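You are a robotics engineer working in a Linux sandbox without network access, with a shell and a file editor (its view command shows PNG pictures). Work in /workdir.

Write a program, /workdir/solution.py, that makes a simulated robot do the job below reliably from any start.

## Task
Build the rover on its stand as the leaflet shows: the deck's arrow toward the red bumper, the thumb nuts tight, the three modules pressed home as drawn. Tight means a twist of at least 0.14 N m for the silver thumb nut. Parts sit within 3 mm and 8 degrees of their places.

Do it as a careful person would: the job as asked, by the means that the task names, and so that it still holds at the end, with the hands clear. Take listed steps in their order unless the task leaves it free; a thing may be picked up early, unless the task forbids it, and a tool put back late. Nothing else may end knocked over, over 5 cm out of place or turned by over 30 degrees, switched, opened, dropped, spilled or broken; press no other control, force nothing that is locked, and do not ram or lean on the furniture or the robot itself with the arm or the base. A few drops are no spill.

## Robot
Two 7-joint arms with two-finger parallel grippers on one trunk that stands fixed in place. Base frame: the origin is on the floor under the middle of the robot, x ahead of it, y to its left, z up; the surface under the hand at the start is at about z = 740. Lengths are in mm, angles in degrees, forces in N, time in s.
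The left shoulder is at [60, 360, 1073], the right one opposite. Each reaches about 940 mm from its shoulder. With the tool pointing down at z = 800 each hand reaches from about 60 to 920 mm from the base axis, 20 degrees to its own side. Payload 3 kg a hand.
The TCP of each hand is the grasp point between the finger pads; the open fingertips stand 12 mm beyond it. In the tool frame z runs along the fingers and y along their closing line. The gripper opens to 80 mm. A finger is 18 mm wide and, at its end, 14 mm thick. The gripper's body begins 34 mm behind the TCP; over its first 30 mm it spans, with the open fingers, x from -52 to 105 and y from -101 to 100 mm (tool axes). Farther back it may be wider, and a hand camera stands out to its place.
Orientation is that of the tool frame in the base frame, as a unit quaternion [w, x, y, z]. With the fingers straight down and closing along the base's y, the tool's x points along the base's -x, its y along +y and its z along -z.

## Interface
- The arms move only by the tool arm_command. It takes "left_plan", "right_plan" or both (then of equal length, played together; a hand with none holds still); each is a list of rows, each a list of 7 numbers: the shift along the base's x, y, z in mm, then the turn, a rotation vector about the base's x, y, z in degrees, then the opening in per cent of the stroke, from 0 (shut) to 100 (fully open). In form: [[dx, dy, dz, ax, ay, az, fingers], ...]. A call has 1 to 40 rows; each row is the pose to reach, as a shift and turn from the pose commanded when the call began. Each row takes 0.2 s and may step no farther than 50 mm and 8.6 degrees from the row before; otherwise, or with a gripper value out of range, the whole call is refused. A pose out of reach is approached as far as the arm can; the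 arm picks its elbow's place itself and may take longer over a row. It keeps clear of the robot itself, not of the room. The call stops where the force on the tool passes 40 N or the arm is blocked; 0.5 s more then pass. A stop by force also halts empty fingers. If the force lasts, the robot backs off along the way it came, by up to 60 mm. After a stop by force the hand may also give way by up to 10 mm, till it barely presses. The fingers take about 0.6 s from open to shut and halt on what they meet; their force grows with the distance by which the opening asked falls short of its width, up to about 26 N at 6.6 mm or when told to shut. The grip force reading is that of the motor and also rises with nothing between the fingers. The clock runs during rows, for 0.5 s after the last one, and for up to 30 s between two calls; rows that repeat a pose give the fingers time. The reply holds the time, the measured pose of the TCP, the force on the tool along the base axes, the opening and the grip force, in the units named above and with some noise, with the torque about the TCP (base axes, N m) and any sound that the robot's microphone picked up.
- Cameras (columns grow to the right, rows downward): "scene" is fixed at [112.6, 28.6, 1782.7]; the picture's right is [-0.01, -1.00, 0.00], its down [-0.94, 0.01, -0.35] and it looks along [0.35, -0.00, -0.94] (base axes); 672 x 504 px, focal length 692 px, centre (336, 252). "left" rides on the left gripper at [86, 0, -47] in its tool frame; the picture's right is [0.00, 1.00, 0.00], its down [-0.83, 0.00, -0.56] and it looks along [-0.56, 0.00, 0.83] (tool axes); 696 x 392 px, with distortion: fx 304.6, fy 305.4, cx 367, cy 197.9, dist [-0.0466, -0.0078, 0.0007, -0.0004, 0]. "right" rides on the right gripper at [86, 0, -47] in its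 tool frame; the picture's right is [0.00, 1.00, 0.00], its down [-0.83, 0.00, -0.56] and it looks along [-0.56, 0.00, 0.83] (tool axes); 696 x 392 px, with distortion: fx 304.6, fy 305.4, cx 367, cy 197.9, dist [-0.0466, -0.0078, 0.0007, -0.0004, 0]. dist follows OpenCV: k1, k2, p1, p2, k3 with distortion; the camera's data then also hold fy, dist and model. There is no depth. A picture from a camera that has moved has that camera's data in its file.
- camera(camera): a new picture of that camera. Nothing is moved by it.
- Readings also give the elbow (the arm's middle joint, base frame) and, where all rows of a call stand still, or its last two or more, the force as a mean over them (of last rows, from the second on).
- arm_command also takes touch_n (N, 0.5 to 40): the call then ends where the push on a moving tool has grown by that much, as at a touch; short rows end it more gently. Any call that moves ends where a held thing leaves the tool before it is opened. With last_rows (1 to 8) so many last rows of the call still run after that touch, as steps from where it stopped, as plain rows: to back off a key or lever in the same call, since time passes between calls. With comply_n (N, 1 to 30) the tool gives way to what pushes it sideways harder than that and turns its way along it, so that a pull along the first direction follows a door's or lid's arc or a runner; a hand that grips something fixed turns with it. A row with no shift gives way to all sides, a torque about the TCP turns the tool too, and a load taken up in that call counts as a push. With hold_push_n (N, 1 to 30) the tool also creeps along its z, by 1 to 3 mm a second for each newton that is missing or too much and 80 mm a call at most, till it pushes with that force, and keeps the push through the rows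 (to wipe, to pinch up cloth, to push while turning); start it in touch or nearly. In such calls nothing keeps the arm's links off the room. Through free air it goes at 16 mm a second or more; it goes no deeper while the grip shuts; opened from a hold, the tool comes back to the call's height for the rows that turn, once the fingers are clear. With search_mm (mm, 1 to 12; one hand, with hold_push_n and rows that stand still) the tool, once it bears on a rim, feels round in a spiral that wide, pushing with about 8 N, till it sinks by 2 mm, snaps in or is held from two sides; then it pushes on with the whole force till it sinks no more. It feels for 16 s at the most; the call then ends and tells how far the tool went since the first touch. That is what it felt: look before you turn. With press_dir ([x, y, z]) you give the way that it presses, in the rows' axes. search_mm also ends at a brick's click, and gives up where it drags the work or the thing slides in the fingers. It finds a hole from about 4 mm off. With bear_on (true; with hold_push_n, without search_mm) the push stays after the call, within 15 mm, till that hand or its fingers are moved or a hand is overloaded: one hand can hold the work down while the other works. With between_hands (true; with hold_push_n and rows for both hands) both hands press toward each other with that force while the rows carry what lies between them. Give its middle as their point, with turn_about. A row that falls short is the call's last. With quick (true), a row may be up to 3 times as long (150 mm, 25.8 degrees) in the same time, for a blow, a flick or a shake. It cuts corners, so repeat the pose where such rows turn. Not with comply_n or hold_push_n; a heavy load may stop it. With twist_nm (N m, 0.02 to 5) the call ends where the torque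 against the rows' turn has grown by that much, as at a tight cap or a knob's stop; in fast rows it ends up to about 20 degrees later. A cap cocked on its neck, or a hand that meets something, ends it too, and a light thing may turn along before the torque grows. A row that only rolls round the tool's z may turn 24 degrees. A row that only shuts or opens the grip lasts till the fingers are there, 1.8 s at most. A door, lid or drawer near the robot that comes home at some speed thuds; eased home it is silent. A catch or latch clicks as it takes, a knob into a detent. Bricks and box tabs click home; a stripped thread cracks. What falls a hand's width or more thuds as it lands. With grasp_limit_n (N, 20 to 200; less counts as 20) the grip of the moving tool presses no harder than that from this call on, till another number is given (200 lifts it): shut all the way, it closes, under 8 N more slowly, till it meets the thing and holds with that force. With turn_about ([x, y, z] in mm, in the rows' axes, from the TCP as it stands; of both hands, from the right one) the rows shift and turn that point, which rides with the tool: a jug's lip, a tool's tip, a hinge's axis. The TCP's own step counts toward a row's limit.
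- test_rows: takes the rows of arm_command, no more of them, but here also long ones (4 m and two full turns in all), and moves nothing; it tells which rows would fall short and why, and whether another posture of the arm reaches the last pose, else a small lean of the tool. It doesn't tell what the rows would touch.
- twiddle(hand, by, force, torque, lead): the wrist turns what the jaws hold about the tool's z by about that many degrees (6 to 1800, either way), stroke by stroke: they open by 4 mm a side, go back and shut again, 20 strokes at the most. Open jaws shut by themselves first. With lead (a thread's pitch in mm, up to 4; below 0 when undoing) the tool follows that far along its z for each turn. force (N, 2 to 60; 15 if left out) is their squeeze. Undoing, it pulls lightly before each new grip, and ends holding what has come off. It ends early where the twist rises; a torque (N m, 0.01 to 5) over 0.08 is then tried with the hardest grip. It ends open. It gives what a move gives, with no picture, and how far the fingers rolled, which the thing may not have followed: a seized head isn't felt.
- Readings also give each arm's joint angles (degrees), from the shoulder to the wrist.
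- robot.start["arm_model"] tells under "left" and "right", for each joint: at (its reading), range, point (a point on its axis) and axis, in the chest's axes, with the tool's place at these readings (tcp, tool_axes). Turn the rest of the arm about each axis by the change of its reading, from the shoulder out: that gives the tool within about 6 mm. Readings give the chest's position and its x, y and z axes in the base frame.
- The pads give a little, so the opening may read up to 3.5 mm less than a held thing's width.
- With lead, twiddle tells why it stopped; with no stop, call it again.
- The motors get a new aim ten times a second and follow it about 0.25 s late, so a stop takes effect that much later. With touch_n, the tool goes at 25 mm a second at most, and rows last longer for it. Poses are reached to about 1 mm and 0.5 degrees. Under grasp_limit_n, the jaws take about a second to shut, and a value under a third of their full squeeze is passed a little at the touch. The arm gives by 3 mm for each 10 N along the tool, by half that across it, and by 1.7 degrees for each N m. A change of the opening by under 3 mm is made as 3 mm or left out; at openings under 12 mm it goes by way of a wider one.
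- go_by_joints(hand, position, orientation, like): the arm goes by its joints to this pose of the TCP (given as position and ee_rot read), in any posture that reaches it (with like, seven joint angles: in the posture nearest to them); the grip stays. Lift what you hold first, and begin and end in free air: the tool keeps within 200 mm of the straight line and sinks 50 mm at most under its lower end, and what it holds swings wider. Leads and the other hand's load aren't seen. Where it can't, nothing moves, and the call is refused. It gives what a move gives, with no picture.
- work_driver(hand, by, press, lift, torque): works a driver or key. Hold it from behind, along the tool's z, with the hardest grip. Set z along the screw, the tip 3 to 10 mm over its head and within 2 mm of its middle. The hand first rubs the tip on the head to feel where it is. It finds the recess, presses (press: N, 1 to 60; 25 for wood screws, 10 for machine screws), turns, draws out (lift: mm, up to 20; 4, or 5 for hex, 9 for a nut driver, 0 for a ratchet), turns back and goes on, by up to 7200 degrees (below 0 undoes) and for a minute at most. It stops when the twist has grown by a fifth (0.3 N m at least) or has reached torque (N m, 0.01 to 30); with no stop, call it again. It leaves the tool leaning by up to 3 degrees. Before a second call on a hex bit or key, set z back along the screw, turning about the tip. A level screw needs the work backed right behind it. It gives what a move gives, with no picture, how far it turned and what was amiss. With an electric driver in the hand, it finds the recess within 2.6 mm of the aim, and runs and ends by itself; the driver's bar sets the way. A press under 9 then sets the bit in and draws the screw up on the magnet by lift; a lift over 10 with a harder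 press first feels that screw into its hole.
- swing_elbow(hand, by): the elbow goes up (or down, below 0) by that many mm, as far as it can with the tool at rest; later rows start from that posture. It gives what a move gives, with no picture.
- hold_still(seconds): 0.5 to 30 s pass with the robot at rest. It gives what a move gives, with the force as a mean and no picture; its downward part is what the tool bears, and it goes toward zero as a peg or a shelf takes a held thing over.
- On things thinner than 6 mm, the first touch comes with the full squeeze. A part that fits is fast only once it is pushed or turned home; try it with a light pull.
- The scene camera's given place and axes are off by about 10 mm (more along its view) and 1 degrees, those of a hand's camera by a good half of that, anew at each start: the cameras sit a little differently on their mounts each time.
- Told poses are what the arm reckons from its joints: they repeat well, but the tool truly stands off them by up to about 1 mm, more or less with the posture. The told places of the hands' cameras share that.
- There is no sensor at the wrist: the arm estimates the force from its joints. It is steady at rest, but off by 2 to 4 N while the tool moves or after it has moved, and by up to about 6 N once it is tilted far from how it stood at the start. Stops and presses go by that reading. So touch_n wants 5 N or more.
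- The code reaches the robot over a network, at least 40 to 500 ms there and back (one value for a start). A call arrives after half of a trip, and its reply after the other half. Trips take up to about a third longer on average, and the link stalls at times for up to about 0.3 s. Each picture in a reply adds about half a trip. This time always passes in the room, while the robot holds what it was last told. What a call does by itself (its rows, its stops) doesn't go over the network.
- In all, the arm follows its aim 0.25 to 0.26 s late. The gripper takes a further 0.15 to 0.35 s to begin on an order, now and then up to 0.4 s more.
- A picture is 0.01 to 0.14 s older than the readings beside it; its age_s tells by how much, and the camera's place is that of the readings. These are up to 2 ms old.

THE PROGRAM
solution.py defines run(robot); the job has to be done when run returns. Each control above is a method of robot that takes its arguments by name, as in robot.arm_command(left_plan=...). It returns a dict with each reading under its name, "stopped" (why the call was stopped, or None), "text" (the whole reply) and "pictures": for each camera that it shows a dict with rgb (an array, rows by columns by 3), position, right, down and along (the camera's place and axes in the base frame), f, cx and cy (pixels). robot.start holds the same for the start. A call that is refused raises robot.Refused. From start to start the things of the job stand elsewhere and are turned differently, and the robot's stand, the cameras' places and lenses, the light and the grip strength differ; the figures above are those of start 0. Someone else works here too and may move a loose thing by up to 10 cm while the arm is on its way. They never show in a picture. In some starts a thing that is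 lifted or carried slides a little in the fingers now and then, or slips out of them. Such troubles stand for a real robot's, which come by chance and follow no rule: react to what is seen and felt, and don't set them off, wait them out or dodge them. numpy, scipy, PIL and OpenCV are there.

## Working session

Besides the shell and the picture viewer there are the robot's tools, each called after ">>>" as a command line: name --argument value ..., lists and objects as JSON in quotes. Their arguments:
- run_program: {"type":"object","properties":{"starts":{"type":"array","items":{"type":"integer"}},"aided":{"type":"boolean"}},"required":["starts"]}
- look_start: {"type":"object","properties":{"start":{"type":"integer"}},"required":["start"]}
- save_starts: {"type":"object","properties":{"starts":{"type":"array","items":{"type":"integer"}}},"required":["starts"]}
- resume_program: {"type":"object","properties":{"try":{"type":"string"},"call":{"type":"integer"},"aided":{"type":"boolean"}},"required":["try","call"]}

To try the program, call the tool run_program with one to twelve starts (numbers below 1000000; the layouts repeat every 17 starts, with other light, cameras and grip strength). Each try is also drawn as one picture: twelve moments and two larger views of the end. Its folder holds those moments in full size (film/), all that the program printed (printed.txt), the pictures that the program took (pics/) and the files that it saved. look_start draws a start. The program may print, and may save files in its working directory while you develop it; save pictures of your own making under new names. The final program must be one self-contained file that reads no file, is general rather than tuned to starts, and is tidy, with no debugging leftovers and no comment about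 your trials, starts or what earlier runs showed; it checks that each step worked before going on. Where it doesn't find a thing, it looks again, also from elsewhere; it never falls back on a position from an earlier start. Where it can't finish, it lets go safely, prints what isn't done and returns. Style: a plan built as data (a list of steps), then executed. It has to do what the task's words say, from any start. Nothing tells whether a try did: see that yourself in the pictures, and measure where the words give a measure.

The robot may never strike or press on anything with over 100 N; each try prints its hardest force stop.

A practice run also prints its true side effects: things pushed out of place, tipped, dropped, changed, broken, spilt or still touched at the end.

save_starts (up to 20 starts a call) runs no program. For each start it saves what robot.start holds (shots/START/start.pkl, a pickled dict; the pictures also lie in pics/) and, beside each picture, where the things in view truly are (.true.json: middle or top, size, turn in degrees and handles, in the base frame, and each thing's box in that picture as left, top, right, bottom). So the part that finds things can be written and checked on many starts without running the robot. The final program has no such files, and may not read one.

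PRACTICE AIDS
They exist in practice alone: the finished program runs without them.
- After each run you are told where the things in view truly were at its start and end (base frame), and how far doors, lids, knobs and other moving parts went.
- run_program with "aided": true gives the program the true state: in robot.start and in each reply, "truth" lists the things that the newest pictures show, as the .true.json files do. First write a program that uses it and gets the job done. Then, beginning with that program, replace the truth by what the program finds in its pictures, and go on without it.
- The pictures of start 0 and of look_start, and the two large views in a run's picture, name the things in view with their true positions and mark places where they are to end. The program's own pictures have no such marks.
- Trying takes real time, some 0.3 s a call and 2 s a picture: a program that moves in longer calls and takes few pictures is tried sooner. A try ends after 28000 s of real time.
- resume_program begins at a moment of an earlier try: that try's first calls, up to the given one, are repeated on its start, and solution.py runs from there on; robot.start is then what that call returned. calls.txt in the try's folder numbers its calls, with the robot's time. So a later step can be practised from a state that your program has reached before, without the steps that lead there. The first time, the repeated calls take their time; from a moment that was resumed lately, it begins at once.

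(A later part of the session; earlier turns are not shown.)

```bash
cd /workdir; cat dev/src/f_arm.py dev/src/g_plan.py
```

```text
# ---------------------------------------------------------------- the arms

class Linkage:
    """The kinematics of one arm, for many postures at once."""

    def __init__(self, start, side):
        model, chest = start["arm_model"][side], pose(start["chest position"], np.transpose(start["chest axes"]))
        self.zero, self.points = np.array(model["at"]), outward(chest, model["point"])
        self.axes = unit(model["axis"]) @ chest[:3, :3].T
        self.tool = tool_pose(start, side)
        self.low, self.high = np.array(model["range"], float).T
        self.low[3], self.low[5], self.high[3] = 27, -26, 176

    def forward(self, joints):
        """Tool poses, wrist places, and how the tools move with each joint (in units of 200 mm and of radians)."""
        axes, at, spins, pivots = np.eye(3)[None], np.zeros((len(joints), 3)), [], []
        for axis, point, change in zip(self.axes, self.points, np.radians(joints - self.zero).T[..., None, None]):
            pivots.append(at + axes @ point)
            cross = np.cross(np.eye(3), axis)
            axes = axes @ (np.eye(3) + np.sin(change) * cross + (1 - np.cos(change)) * (cross @ cross))
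            spins.append(axes @ axis)
            at = pivots[-1] - axes @ point
        tools, spins = pose(at, axes) @ self.tool, np.stack(spins, 1)
        sweeps = np.cross(spins, tools[:, None, :3, 3] - np.stack(pivots, 1)) / 200
        return tools, pivots[5], np.concatenate([sweeps, spins], 2)

    def solve(self, tools):
        """Elbow-up postures for tool poses, their wrist places, and their strain: from 0, infinite out of reach."""
        wrists = tools[:, :3, 3] - 200 * tools[:, :3, 2] - self.points[0]
        bearing = np.degrees(np.arctan2(wrists[:, 1], wrists[:, 0]))
        yaw = np.degrees(np.arctan2(-tools[:, 1, 0] - tools[:, 0, 1], tools[:, 1, 1] - tools[:, 0, 0]))
        way = np.sign(self.axes[0, 2])
        joints = np.tile([0.0, 15, 0, 120, 0, 45, 0], (len(tools), 1))
        joints[:, 0], joints[:, 6] = way * bearing, way * (bearing - yaw)
        ease = np.array([1, 1, 0.05, 1, 1, 1, 1])[:, None]
        for _ in range(10):
            reached, wrists, rates = self.forward(joints)
            miss = difference(reached, tools) / np.repeat([200, np.degrees(1)], 3)
            push = np.linalg.solve(rates.swapaxes(1, 2) @ (ease * rates) + 1e-3 * np.eye(6), miss[..., None])
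            change = np.degrees(ease * rates @ push)[..., 0]
            joints += change * np.minimum(1, 25 / (abs(change).max(1, keepdims=True) + 1e-9))
        middle = (self.low[6] + self.high[6]) / 2
        joints[:, 6] = (joints[:, 6] - middle + 180) % 360 + middle - 180
        room = np.minimum(joints - self.low, self.high - joints).min(1)
        strain = ramp(room, 25, 6) ** 2 + ramp(abs(joints[:, 4]), 45, 130) + ramp(abs(joints[:, 2]), 10, 30)
        fine = (room > 6) & (length(miss) < 0.01) & (abs(joints[:, 4]) < 130) & (abs(joints[:, 2]) < 30)
        return joints, wrists, np.where(fine, strain, np.inf)


def tool_pose(readings, side):
    w, x, y, z = readings[side + "_ee_rot"]
    return pose(readings[side + "_position"], Rotation.from_quat([x, y, z, w]).as_matrix())


def tool_axes(yaw, lean=0):
    """Fingers down; the camera looks toward yaw, and more steeply as lean grows."""
    return turn(yaw * Z) @ turn((180 + lean) * Y)


def backed_off(tools, far):
    return tools @ pose(-far * Z)


class Setback(Exception):
    """Something didn't go as planned, and has to be tried anew."""


class Arm:
    """One arm with its hand, its camera and what it holds. Its poses are in the frame that it has been given."""

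    def __init__(self, robot, side):
        self.robot, self.side, self.outside = robot, side, 1 if side == "left" else -1
        self.linkage = Linkage(robot.start, side)
        self.reply, self.commanded, self.jaws = robot.start, tool_pose(robot.start, side), STROKE
        self.mount = inverse(self.commanded) @ camera_pose(robot.start["pictures"][side])
        self.frame, self.correction = np.eye(4), np.eye(4)
        self.load, self.held = None, np.eye(4)

    def reading(self, name):
        return np.array(self.reply[f"{self.side}_{name}"], float)

    @property
    def tool(self):
        return inverse(self.frame) @ tool_pose(self.reply, self.side)

    @property
    def aim(self):
        return inverse(self.frame) @ self.commanded

    def strain(self, tools):
        """How awkward these tool poses are for this arm; infinite where it can't take them."""
        _, wrists, strain = self.linkage.solve(self.frame @ tools)
        crossing = np.maximum(-self.outside * (self.frame @ tools)[:, 1, 3], -self.outside * wrists[:, 1])
        along, _, high = inward(self.frame, wrists).T
        fine = (crossing < 280) & (high > 165) & (along < WALL - 95)
        return np.where(fine, strain + ramp(crossing, 0, 280) ** 2 + ramp(high, 215, 165), np.inf)

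    def play(self, poses, jaws=None, **guards):
        """Takes the tool through poses, with one opening or one for each; tells whether it went all the way."""
        openings = np.broadcast_to(np.clip(self.jaws if jaws is None else jaws, 0, STROKE), len(poses))
        for first in range(0, len(poses), 40):
            part = self.frame @ np.array(poses[first:first + 40])
            rows = np.c_[difference(self.commanded, part), 100 * openings[first:first + 40] / STROKE]
            self.reply = self.robot.arm_command(**{f"{self.side}_plan": rows.tolist()}, **guards)
            self.commanded, self.jaws = part[-1], rows[-1, 6] * STROKE / 100
            if self.reply["stopped"] or "out of reach" in self.reply["text"]:
                self.commanded = tool_pose(self.reply, self.side)
                return False
        return True

    def slide(self, goal, step=35, **guards):
        """Goes straight to a pose, so many mm a row, and slower at the end."""
        six = difference(self.aim, goal)
        count = int(np.ceil(max(length(six[:3]) / step, length(six[3:]) / 7, 1)))
        shares = np.r_[np.arange(1, count), count - 0.3, count] / count
        return self.play(stepped(self.aim, shares[:, None] * six), **guards)

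    def set_jaws(self, opening):
        if abs(opening - self.jaws) > 1:
            self.play([self.aim] * 2, opening)
        return self.reading("opening")

    def posture(self, goal):
        joints = self.linkage.solve((self.frame @ goal)[None])[0]
        return np.clip(joints[0], self.linkage.low + 2, self.linkage.high - 2)

    def swing(self, goal):
        """Goes to a pose by the joints, and ends with the elbow up."""
        target = self.frame @ goal
        x, y, z, w = Rotation.from_matrix(target[:3, :3]).as_quat().tolist()
        try:
            self.reply = self.robot.go_by_joints(hand=self.side, position=target[:3, 3].tolist(),
                                                 orientation=[w, x, y, z], like=self.posture(goal).tolist())
        except self.robot.Refused:
            return False
        arrived = not self.reply["stopped"] and max(apart(self.tool, goal)) < 4
        self.commanded = target if arrived else tool_pose(self.reply, self.side)
        return arrived

    def settle(self, goal, within=0.3, **guards):
        """Creeps to a pose till the tool is measured there; the aim then differs by what the joints stick."""
        free = self.slide(goal, 6, **guards)
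        for _ in range(4):
            miss = difference(self.tool, goal)
            if not free or not within < length(miss[:3] * (1, 1, 0.5)) < 3:
                break
            free = self.play([stepped(self.aim, 0.8 * miss)])
        return free and apart(self.tool, goal)[0] < 2

    def eyes(self, tools):
        return (tools @ self.mount @ self.correction)[..., :3, 3]

    def viewpoint(self, spot, far, axes):
        """The tool pose, with these axes, from which the camera looks at a spot."""
        camera = self.mount @ self.correction
        return pose(spot - axes @ outward(camera, (0, -0.1 * far, far)), axes)

    def look(self):
        self.reply = self.robot.hold_still(seconds=0.5)
        picture = self.robot.camera(camera=self.side)["pictures"][self.side]
        return View(picture, self.mount, self.reading("opening")).placed(self.frame, self.correction)


# ---------------------------------------------------------------- planning grasps

Reach = namedtuple("Reach", "cost tool opening")
Transfer = namedtuple("Transfer", "cost arm width held pick put")


def shell(shape, step):
    """Points all over a shape, its corners among them."""
    points = []
    for solid in shape.solids:
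        ticks = [np.linspace(-1, 1, int(np.ceil(2 * half / step)) + 1) for half in solid.half]
        cube = np.array([p for p in itertools.product(*ticks) if max(map(abs, p[:2])) == 1 or p[2] == 1])
        if solid.axis == 2:
            cube = cube[(cube[:, 2] == 1) | (np.arange(len(cube)) % 5 == 0)]
            cube[:, :2] /= np.maximum(length(cube[:, :2]), 1)[:, None]
        points.append(solid.centre + cube * solid.half)
    points = np.concatenate(points)
    return points[shape.distance(points + 0.1 * Z) > -0.05]


FINGER_SHELL, PALM_SHELL = shell(FINGER, 6), shell(PALM, 11)
FEELERS = np.array([(x, side * y, FINGERTIP) for side in (-1, 1) for x in (-9, 9) for y in (0, 14)]
                   + [(x, y, -34) for x in (-20, 20) for y in (-95, -50, 0, 50, 95)])
FEELER_SIDES = np.repeat([-1, 1, 0], [4, 4, 10])
GAPS = np.array([7, 4.5, 2.5])
SKEWS = [0 * Z, 13 * Z, -13 * Z, 12 * X, -12 * X, 25 * Z, -25 * Z]
HOPELESS = 10.0


def finger_points(tools, openings):
    openings = np.broadcast_to(openings, len(tools))[:, None]
    return np.concatenate([carried(tools @ finger, FINGER_SHELL) for finger in finger_poses(openings)], 1)


def headroom(relief, points):
    return (points[..., 2] - relief.at(points)).min(-1)


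def crowding(relief, tools, openings):
    """How tight these poses are for the hand: 0 with room all round, infinite where it would touch."""
    costs, palm = np.full(len(tools), np.inf), carried(tools, PALM_SHELL)
    free = (headroom(relief.wider[4], palm) > 2) & (palm[..., 0].max(1) < WALL - 30)
    palm, fingers = palm[free], finger_points(tools[free], np.broadcast_to(openings, len(tools))[free])
    low = headroom(relief.wider[1], fingers)
    costs[free] = (np.where(low > 1.2, 0.4 * ramp(low, 3, 1.2), np.inf)
                   + 1.2 * (headroom(relief.wider[2], fingers) < 1) + 0.5 * (headroom(relief.wider[4], fingers) < 1)
                   + 1.0 * (headroom(relief.wider[6], palm) < 3) + 0.5 * ramp(headroom(relief.wider[10], palm), 10, 2))
    return costs


def slant(downward):
    """The cost of a tool that doesn't point straight down, from the downward part of its axis."""
    return np.where(downward > 0.34, (np.degrees(np.arccos(np.clip(downward, -1, 1))) / 45) ** 2, np.inf)


def best_reaches(relief, arms, tools, widths, costs):
    """For each arm and each row of alternative tool poses: the best of them, and how far the jaws can open there."""
    live = np.isfinite(costs)
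    choices = np.minimum(widths[np.nonzero(live)[0]] + 2 * GAPS[:, None], STROKE)
    tight = np.array([extra + crowding(relief, tools[live], choice) for choice, extra in zip(choices, (0, 0.15, 0.6))])
    openings, total = np.zeros(costs.shape), costs.copy()
    openings[live], total[live] = tight.argmin(0).choose(choices), costs[live] + tight.min(0)
    for back in (12, 28, 50):
        live = np.isfinite(total)
        total[live] += 0.3 * crowding(relief, backed_off(tools[live], back), openings[live])
    live, reaches = np.isfinite(total), []
    for arm in arms:
        mine = total.copy()
        if live.any():
            mine[live] += np.maximum(arm.strain(tools[live]), arm.strain(moved(backed_off(tools[live], 50), 60 * Z)))
        best = np.arange(len(tools)), mine.argmin(1)
        reaches.append(Reach(mine[best], tools[best], openings[best]))
    return reaches


def rough_costs(grasps, poses, relief):
    """For each grasp and each pose of the part: the cost of the tool's slant, infinite where the hand plainly collides."""
    costs = slant(-grasps.tools[:, :3, 2] @ poses[:, 2, :3].T)
    spread = np.minimum(grasps.widths / 2 + GAPS[-1], STROKE / 2)[:, None, None] * FEELER_SIDES[:, None] * Y
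    feelers = (FEELERS + spread) @ grasps.tools[:, :3, :3].swapaxes(1, 2) + grasps.tools[:, None, :3, 3]
    for column, where in zip(costs.T, poses):
        live = np.flatnonzero(np.isfinite(column))
        column[live[headroom(relief.wider[1], outward(where, feelers[live])) < 1.2]] = np.inf
    return costs


def search_transfer(kind, start, goals, relief, arms, askew, enough):
    """The best transfer that costs less than enough, with the jaws coming at the part askew by that turn."""
    def skewed(grasps):
        slope = np.radians(length(askew))
        return grasps._replace(tools=grasps.tools @ pose(axes=turn(askew)),
                               widths=grasps.widths / np.cos(slope) + 18 * np.tan(slope))

    starts = start @ kind.alike
    ends = np.concatenate([goal @ kind.alike[:len(ROUND)] for _, goal in goals])
    picks = rough_costs(skewed(kind.grasps), starts, relief)
    picks += 3 * (kind.grasps.tools[:, :3, 1] @ starts[:, 2, :3].T) ** 2 * kind.round
    live = np.isfinite(picks.min(1)) & (skewed(kind.grasps).widths < STROKE - 5)
    grasps, picks = Grasps(*(column[live] for column in kind.grasps)), picks[live]
    puts = 1.3 * rough_costs(grasps, ends, relief) + np.repeat([cost for cost, _ in goals], len(ends) // len(goals))
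    bounds, best = grasps.costs + picks.min(1) + puts.min(1), None
    order = np.lexsort((bounds, grasps.families))
    ranks = np.arange(len(order)) - np.searchsorted(grasps.families[order], grasps.families[order])
    order = order[np.isin(ranks, (0, 1, 3, 7, 15, 31))]
    order, batch = order[np.argsort(bounds[order])], max(12, 400 // len(ends))
    for number in range(8):
        chosen, order = order[:batch * 2 ** number:2 ** number], order[batch * 2 ** number:]
        chosen = chosen[bounds[chosen] + skew_cost(askew) < enough - 0.15]
        if not len(chosen):
            break
        some = Grasps(*(column[chosen] for column in grasps))
        taking = best_reaches(relief, arms, starts @ skewed(some).tools[:, None], skewed(some).widths, picks[chosen])
        hopeless = np.where(np.isfinite(np.min([reach.cost for reach in taking], 0)), 0, np.inf)
        leaving = best_reaches(relief, arms, ends @ some.tools[:, None], some.widths, puts[chosen] + hopeless[:, None])
        for arm, pick, put in zip(arms, taking, leaving):
            costs = some.costs + pick.cost + put.cost + skew_cost(askew) + 0.15 * arms.index(arm)
            k = costs.argmin()
            if costs[k] < enough:
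                enough = costs[k]
                best = Transfer(costs[k], arm, some.widths[k], inverse(some.tools[k]),
                                *(Reach(*(column[k] for column in reach)) for reach in (pick, put)))
    return best


def skew_cost(askew):
    return abs(askew) @ (0.16, 0, 0.1)


def best_transfer(kind, start, goals, relief, arms, enough=HOPELESS, skews=SKEWS):
    """The best way for one hand to take a part from a pose to one of the goals, each a cost with a pose."""
    best = None
    for askew in skews:
        if skew_cost(askew) + 1 < enough:
            best = search_transfer(kind, start, goals, relief, arms, askew, enough) or best
            enough = best.cost if best else enough
    return best


def lowered(kind, where, relief):
    """A part's pose once it has come straight down onto what is under it."""
    return moved(where, -headroom(relief, outward(where, kind.skin)) * Z)


def free_places(kind, relief):
    """Level places on the mat or the blocks where a part can be set down: those with the most room round them."""
    around = np.array([r * turn(a) @ X for r in np.linspace(0, 1, 6) for a in ROUND])
    mat = [(x, y, MAT_TOP) for x in range(-340, 341, 10) for y in range(-175, 40, 10) if y < -125 or abs(x) > 210]
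    places = np.array(mat + [(x, y, MAT_TOP + 22) for x, y in BLOCKS if kind.shape.radius < 32], float)
    level = relief.at(places[:, None] + 12 * around).min(1) > places[:, 2] - 1
    level &= BARE_BENCH.at(places[:, None] + 0.8 * (kind.shape.radius + 8) * around).min(1) > MAT_TOP - 1
    for room in (45, 30, 20, 10, 0, -6):
        free = level & (relief.wider[6].at(places[:, None] + (kind.shape.radius + room) * around).max(1) < places[:, 2] + 1)
        if free.sum() > 15:
            break
    return places[free]


def stops_for(kind, rest, near, relief, count):
    """Poses, turned every way, in which a part can be set down with one side up."""
    places = free_places(kind, relief)
    nearness = np.exp(-length(places - near) / 120)
    for yaw in RANDOM.uniform(0, 360) + 137.5 * np.arange(count if len(places) else 0):
        axes = turn(yaw * Z) @ turn_onto(rest, Z)
        yield lowered(kind, pose(RANDOM.choice(places, p=nearness / nearness.sum()) - axes @ kind.shape.middle, axes), relief)


def best_stopover(kind, start, goals, relief, arms, later):
    """The best way to set a part down so that a new grasp takes it to its goal, or at least nearer to upright.

    later is the relief as it will be when the part is taken up again.
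    """
    options = []
    for rest in kind.steady_rests:
        stops = []
        for stop in stops_for(kind, rest, start[:3, 3], later, 14):
            onward = best_transfer(kind, stop, goals, later, arms, 7, SKEWS[:1])
            stops.append((1.5 * onward.cost if onward else 12 + angle(rest, Z) / 20, stop))
            if sum(cost < 12 for cost, _ in stops) > 5:
                break
        first = stops and best_transfer(kind, start, stops, relief, arms, HOPELESS + min(cost for cost, _ in stops))
        options += [first] if first else []
        if first and first.cost < 12:
            break
    return min(options, key=lambda option: option.cost, default=None)


def way_out(kind, where, tool, width, relief):
    """The least shift that brings a grasped part out from under whatever hangs over it."""
    shifts = np.array([3 * Z] + [3 * Z + far * turn(a) @ X for far in (3, 6, 10, 15, 22, 30) for a in ROUND])
    points = carried(moved(where, shifts), kind.skin)
    covered = np.mean(points[..., 2] < relief.wider[1].at(points), 1)
    blocked = np.isinf(crowding(relief, moved(tool, shifts), width))
    return shifts[np.argmin(np.maximum(covered, 0.01) + 0.002 * length(shifts) + blocked)]
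```

```bash
cd /workdir; cat dev/src/h_scene.py dev/src/i_hands.py
```

```text
# ---------------------------------------------------------------- what lies where

class Thing:
    """One part: where and how well it was last seen, the seat that it is in, and how often it has been set aside."""

    def __init__(self, kind, where, sure=1.0):
        self.kind, self.pose, self.sure, self.seat, self.stopovers = kind, where, sure, None, 0

    @property
    def body(self):
        return self.kind.shape, self.pose

    @property
    def spot(self):
        return outward(self.pose, self.kind.shape.middle)


class Scene:
    """The fixed bodies on the table, the parts that have been found, and leads: where to look for the others."""

    def __init__(self, surroundings=()):
        self.fixed, self.things, self.leads = [(FIXTURES, np.eye(4)), *surroundings], [], []
        self.ground, self.reliefs = BARE_BENCH.plus(self.fixed), {}

    def bodies(self, but=None):
        return self.fixed + [thing.body for thing in self.things if thing is not but]

    def relief(self, but=None):
        bodies = self.bodies(but)[len(self.fixed):]
        key = np.array([where for _, where in bodies]).tobytes()
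        if key not in self.reliefs:
            self.reliefs = dict([*self.reliefs.items(), (key, self.ground.plus(bodies))][-2:])
        return self.reliefs[key]

    def loose(self, kind):
        return [thing for thing in self.things if thing.kind is kind and thing.seat is None]

    def seated(self, seat):
        return next((thing for thing in self.things if thing.seat is seat), None)

    def missing(self):
        return [kind for kind in KINDS.values() if sum(thing.kind is kind for thing in self.things) < kind.count]

    def lose(self, thing):
        self.things.remove(thing)
        self.leads.insert(0, (thing.spot, 130))

    def distance(self, spot):
        """How far a spot is from the nearest known part."""
        return min([thing.kind.shape.distance(inward(thing.pose, [spot]))[0] for thing in self.things], default=np.inf)

    def explain(self, spots, views, any_kind=False):
        """Looks for parts at spots; where a kind then has one too many, its least sure one goes. Gives the spots left."""
        for spot in list(spots):
            if self.missing() and self.distance(spot) > 9:
                kinds = [kind for kind in KINDS.values() if kind in self.missing() or any_kind and self.loose(kind)]
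                finding = identify(spot, kinds, views, self.bodies(), self.relief())
                if finding:
                    surplus = finding.kind not in self.missing()
                    self.things.append(Thing(finding.kind, finding.pose, merit(finding)))
                    if surplus:
                        weakest = min(self.loose(finding.kind), key=lambda thing: thing.sure)
                        self.things.remove(weakest)
                        spots = [weakest.spot] + spots
        return [spot for spot in spots if self.distance(spot) > 9]

    def update(self, views, centre=0 * X, radius=1000):
        """Checks the loose parts round a place against new pictures, and looks there for those that are missing."""
        for thing in [thing for thing in self.things if thing.seat is None and length(thing.spot - centre) < radius]:
            finding = confirm(thing.kind, thing.pose, views, self.bodies(thing))
            if finding and credible(finding):
                thing.pose, thing.sure = finding.pose, merit(finding)
            elif finding:
                self.things.remove(thing)
                self.leads.append((thing.spot, 40))
        spots = self.explain(odd_spots(views, self.bodies(), centre, radius)[:50], views)
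        spots = self.explain(self.explain(spots[:5], views, any_kind=True), views)
        self.leads = [(spot, 40) for spot in spots[:3]] + self.leads if self.missing() else []


# ---------------------------------------------------------------- moving, looking, taking and leaving

# Where each hand looks on its own side of the table: x, y, and the camera's yaw and lean.
SURVEY = [(150, -60, -70, 5), (380, -30, -60, 10), (360, -140, 0, 28), (200, -140, 0, 12), (50, -140, 0, 28),
          (20, 0, 80, -12), (180, -130, 90, 10), (330, 20, 100, 10), (370, 90, 160, 28), (210, 90, 180, 16),
          (50, 100, 180, 28), (230, -60, 170, 48)]


def hand_points(arm, tools):
    """Points on the hand and its load, for each tool pose."""
    points = [carried(tools, PALM_SHELL), finger_points(tools, arm.reading("opening"))]
    return np.concatenate(points + ([carried(tools @ arm.held, arm.load.kind.skin)] if arm.load else []), 1)


class Hands:
    """The two arms at the table, of which one works at a time."""

    def __init__(self, robot):
        self.arms, self.scene, self.working = [Arm(robot, "left"), Arm(robot, "right")], None, None

    def rest_pose(self, arm):
        return inverse(arm.frame) @ pose((400, 400 * arm.outside, 1200), tool_axes(0))

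    def lookout(self, arm, ahead=520, aside=220):
        return inverse(arm.frame) @ pose((ahead, aside * arm.outside, 1120), tool_axes(0, 18))

    def by_turn(self):
        """The arms, the one at work first."""
        return sorted(self.arms, key=lambda arm: arm is not self.working)

    def nearer_arm(self, spot):
        return max(self.arms, key=lambda arm: arm.outside * outward(arm.frame, spot)[1] + 160 * (arm is self.working))

    def retire(self):
        if self.working:
            self.travel(self.working, self.rest_pose(self.working))
        self.working = None

    def travel(self, arm, goal):
        """Takes the hand up, across and down to a pose, as low as is clear of everything."""
        if arm is not self.working:
            self.retire()
            self.working = arm
        relief, shares = self.scene.relief(arm.load).wider[15], np.linspace(0, 1, 30)[:, None]
        near = abs(arm.posture(goal) - arm.reading("joint angles")).max() < 12
        for rise in range(0, 260, 12):
            level = min(arm.aim[2, 3], goal[2, 3]) + rise
            first, last = (moved(end, max(level - end[2, 3], 0) * Z) for end in (arm.aim, goal))
            if near:
                way = stepped(first, shares * difference(first, last))
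            else:
                joints = arm.reading("joint angles") + (arm.posture(first) - arm.posture(arm.aim) + 180) % 360 - 180
                way = inverse(arm.frame) @ arm.linkage.forward(joints + shares * (arm.posture(last) - joints))[0]
            if headroom(relief, hand_points(arm, way)).min() > (6 if near else 24):
                break
        free = apart(arm.aim, first)[0] < 1 or arm.slide(first, 25 if arm.load else 35)
        free = free and (arm.slide(last, 20) if near else self.cross(arm, last))
        if not (free and (apart(last, goal)[0] < 1 or arm.slide(goal, 14))):
            raise Setback(f"the {arm.side} hand was stopped on its way")

    def cross(self, arm, goal):
        """Swings to a pose; where the robot refuses that, by way of the lookout."""
        before = arm.reply
        if arm.swing(goal) or arm.reply is not before:
            return apart(arm.aim, goal)[0] < 1
        high = moved(arm.aim, max(280 - arm.aim[2, 3], 0) * Z)
        return arm.slide(high) and (arm.swing(self.lookout(arm)) or arm.slide(self.lookout(arm))) and arm.swing(goal)

    def observe(self, arm, spot, eyes=(), then=None, fars=(150, 190, 240), but=None):
        """A picture of a spot from where nothing hides it, and from another side than the given eyes."""
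        tools = np.array([arm.viewpoint(spot, far, tool_axes(yaw, lean))
                          for far in fars for yaw in range(0, 360, 15) for lean in (0, 14, 28)])
        relief, sights = self.scene.relief(but), arm.eyes(tools) - spot
        costs = arm.strain(tools) + length(sights) / 60 + 9 * ramp(headroom(relief.wider[15], hand_points(arm, tools)), 25, 15)
        for shift in 8 * directions(6) * (1, 1, 0):
            costs += 0.6 * (headroom(relief, spot + shift + np.linspace(0.08, 0.9, 40)[:, None] * sights[:, None]) < 0)
        for eye in eyes:
            costs += 3 * ramp(angle(sights, eye - spot), 50, 10)
        postures = arm.linkage.solve(arm.frame @ tools)[0]
        costs += abs(postures - (arm.reading("joint angles") if then is None else arm.posture(then))).max(1) / 150
        if np.isinf(costs.min()):
            raise Setback(f"the {arm.side} hand can't get a look at the place")
        self.travel(arm, tools[costs.argmin()])
        return arm.look()

    def look_round(self, spot, count, fars, but=None):
        arm, views = self.nearer_arm(spot), []
        arm.set_jaws(STROKE)
        for _ in range(count):
            views.append(self.observe(arm, spot, [view.eye for view in views], fars=fars, but=but))
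        return views

    def sweep(self, arm, turned=0):
        """Pictures of one hand's side of the table."""
        views = []
        for x, y, yaw, lean in SURVEY:
            spot, leans = np.array([-arm.outside * x, y, 15]), lean + np.array([0, -8, 8, -16, 16, -28, 28])
            tools = np.array([arm.viewpoint(spot, 230, tool_axes(90 - arm.outside * yaw + turned + more, tilt))
                              for more in (0, 25, -25) for tilt in leans])
            clear = headroom(self.scene.relief().wider[15], hand_points(arm, tools)) > 25
            for tool in tools[clear & (arm.strain(tools) < 1.5)][:1]:
                self.travel(arm, tool)
                arm.set_jaws(STROKE)
                views.append(arm.look())
        return views

    def refind(self, thing, views):
        """Corrects a part's pose from new pictures; one that isn't there any more is struck off."""
        kind, others = thing.kind, self.scene.bodies(thing)
        finding = confirm(kind, thing.pose, views, others)
        if not (finding and credible(finding) and finding.share > 0.62):
            finding = identify(thing.spot, [kind], views, others, self.scene.relief(thing)) or finding
        if not (finding and credible(finding)):
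            self.scene.lose(thing)
            raise Setback(f"the {kind.name} isn't where it was")
        thing.pose = likest(kind, thing.pose, finding.pose)
        if kind.round and abs(thing.pose[2, 2]) > np.cos(np.radians(7)):
            thing.pose = likest(kind, thing.pose, pose(thing.pose[:3, 3], turn(180 * X * (thing.pose[2, 2] < 0))))

    def take(self, thing, transfer):
        """Looks at a part from two sides, grasps it as planned and lifts it."""
        arm, kind, planned, (_, tool, opening) = transfer.arm, thing.kind, thing.pose, transfer.pick
        ready = backed_off(tool, 50)
        views = [self.observe(arm, thing.spot, [arm.eyes(ready)], ready, but=thing)]
        arm.set_jaws(opening)
        self.travel(arm, ready)
        self.refind(thing, views + [arm.look()])
        shifts = np.array(list(itertools.product((0, -1, 1, -2, 2), (0, -0.8, 0.8), (0, -0.7, -1.4, -2.1))))
        tools = thing.pose @ inverse(planned) @ tool @ pose(shifts)
        relief = self.scene.relief(thing)
        costs = crowding(relief, tools, opening) + 0.6 * length(shifts)
        mm, degrees = apart(planned, thing.pose)
        if mm > 8 or degrees > 12 or np.isinf(costs.min()):
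            raise Setback(f"the {kind.name} lies otherwise than it seemed")
        tool = tools[costs.argmin()]
        if not (arm.settle(backed_off(tool, 20), 0.7) and arm.settle(tool, 0.5, touch_n=14)):
            raise Setback(f"the fingers met something beside the {kind.name}")
        arm.load = thing
        width = arm.set_jaws(0)
        arm.held = moved(transfer.held, inward(arm.tool, tools[0, :3, 3]) * (1, 0, 1))
        if not -3.6 < width - transfer.width < 1.5:
            self.let_go(arm, opening)
            raise Setback(f"the jaws missed the {kind.name}")
        out = moved(arm.aim, way_out(kind, thing.pose, tool, width, relief))
        if not arm.play([stepped(arm.aim, share * difference(arm.aim, out)) for share in (0.3, 0.6, 1)]
                        + [moved(out, rise * Z) for rise in (5, 12, 20)]):
            raise Setback(f"the {kind.name} didn't come up")

    def let_go(self, arm, opening):
        """Opens the jaws and draws them back."""
        if arm.load:
            arm.load.pose, arm.load = arm.tool @ arm.held, None
        arm.set_jaws(opening)
        arm.play([backed_off(arm.aim, back) for back in (3, 8, 16, 27, 40, 50)])

    def study_load(self, arm):
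        """Takes a picture and corrects from it how the load sits in the fingers."""
        view, kind = arm.look(), arm.load.kind
        if view.opening < 4:
            raise Setback(f"the {kind.name} has slipped out")
        others = [(shape, inverse(view.tool) @ where) for shape, where in self.scene.bodies(arm.load)]
        view.placed(view.told_tool, arm.correction)
        firm = fit(kind.shape, arm.held, [view], others, (0.2, 0.5, 1, 0.4, 0.6, 0.4), (5, 3, 2))
        slid = fit(kind.shape, arm.held, [view], others, (3, 0.5, 3, 3, 10, 0.5), (16, 11, 7, 4, 3, 2))
        arm.held = slid[0] if slid[1] > firm[1] + 0.1 else firm[0]
        return view.placed(arm.frame, arm.correction)

    def set_down(self, arm, put):
        """Stands the load on the bench, with the tool about as planned."""
        self.travel(arm, moved(put.tool, 22 * Z))
        self.study_load(arm)
        relief = self.scene.relief(arm.load)
        down = min(headroom(relief, outward(arm.aim @ arm.held, arm.load.kind.skin)) + 0.6,
                   headroom(relief, finger_points(arm.aim[None], put.opening))[0] - 0.5)
        arm.slide(moved(arm.aim, -down * Z), 5, touch_n=12)
        self.let_go(arm, put.opening)

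    def set_aside(self, arm):
        """Finds a free place for the load as it is held now, and leaves it there."""
        kind, relief = arm.load.kind, self.scene.relief(arm.load)
        stops = [stop for rest in kind.steady_rests for stop in stops_for(kind, rest, arm.tool[:3, 3], relief, 40)]
        tools = moved(np.array(stops) @ inverse(arm.held), np.array([0, 2, 5, 9])[:, None, None] * Z)
        costs = slant(-tools[..., 2, 2]) + np.arange(4)[:, None] + np.arange(len(stops)) // 40
        reach, = best_reaches(relief, [arm], tools.reshape(1, -1, 4, 4), arm.reading("opening")[None], costs.reshape(1, -1))
        if np.isinf(reach.cost[0]):
            raise Setback(f"there is no place to set the {kind.name} down")
        self.set_down(arm, Reach(*(column[0] for column in reach)))

    def recover(self):
        """After a setback: brings the working hand into free air, with nothing in it."""
        arm = self.working
        if not arm:
            return
        if arm.load and arm.reading("opening") < 4:
            arm.load.pose = lowered(arm.load.kind, arm.tool @ arm.held, self.scene.relief(arm.load))
            self.scene.lose(arm.load)
            arm.load = None
        if headroom(self.scene.relief(arm.load).wider[15], hand_points(arm, arm.tool[None]))[0] < 20:
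            arm.slide(moved(arm.tool, 45 * Z) if arm.load else backed_off(arm.tool, 35), 8)
        if arm.load:
            self.study_load(arm)
            self.set_aside(arm)
```

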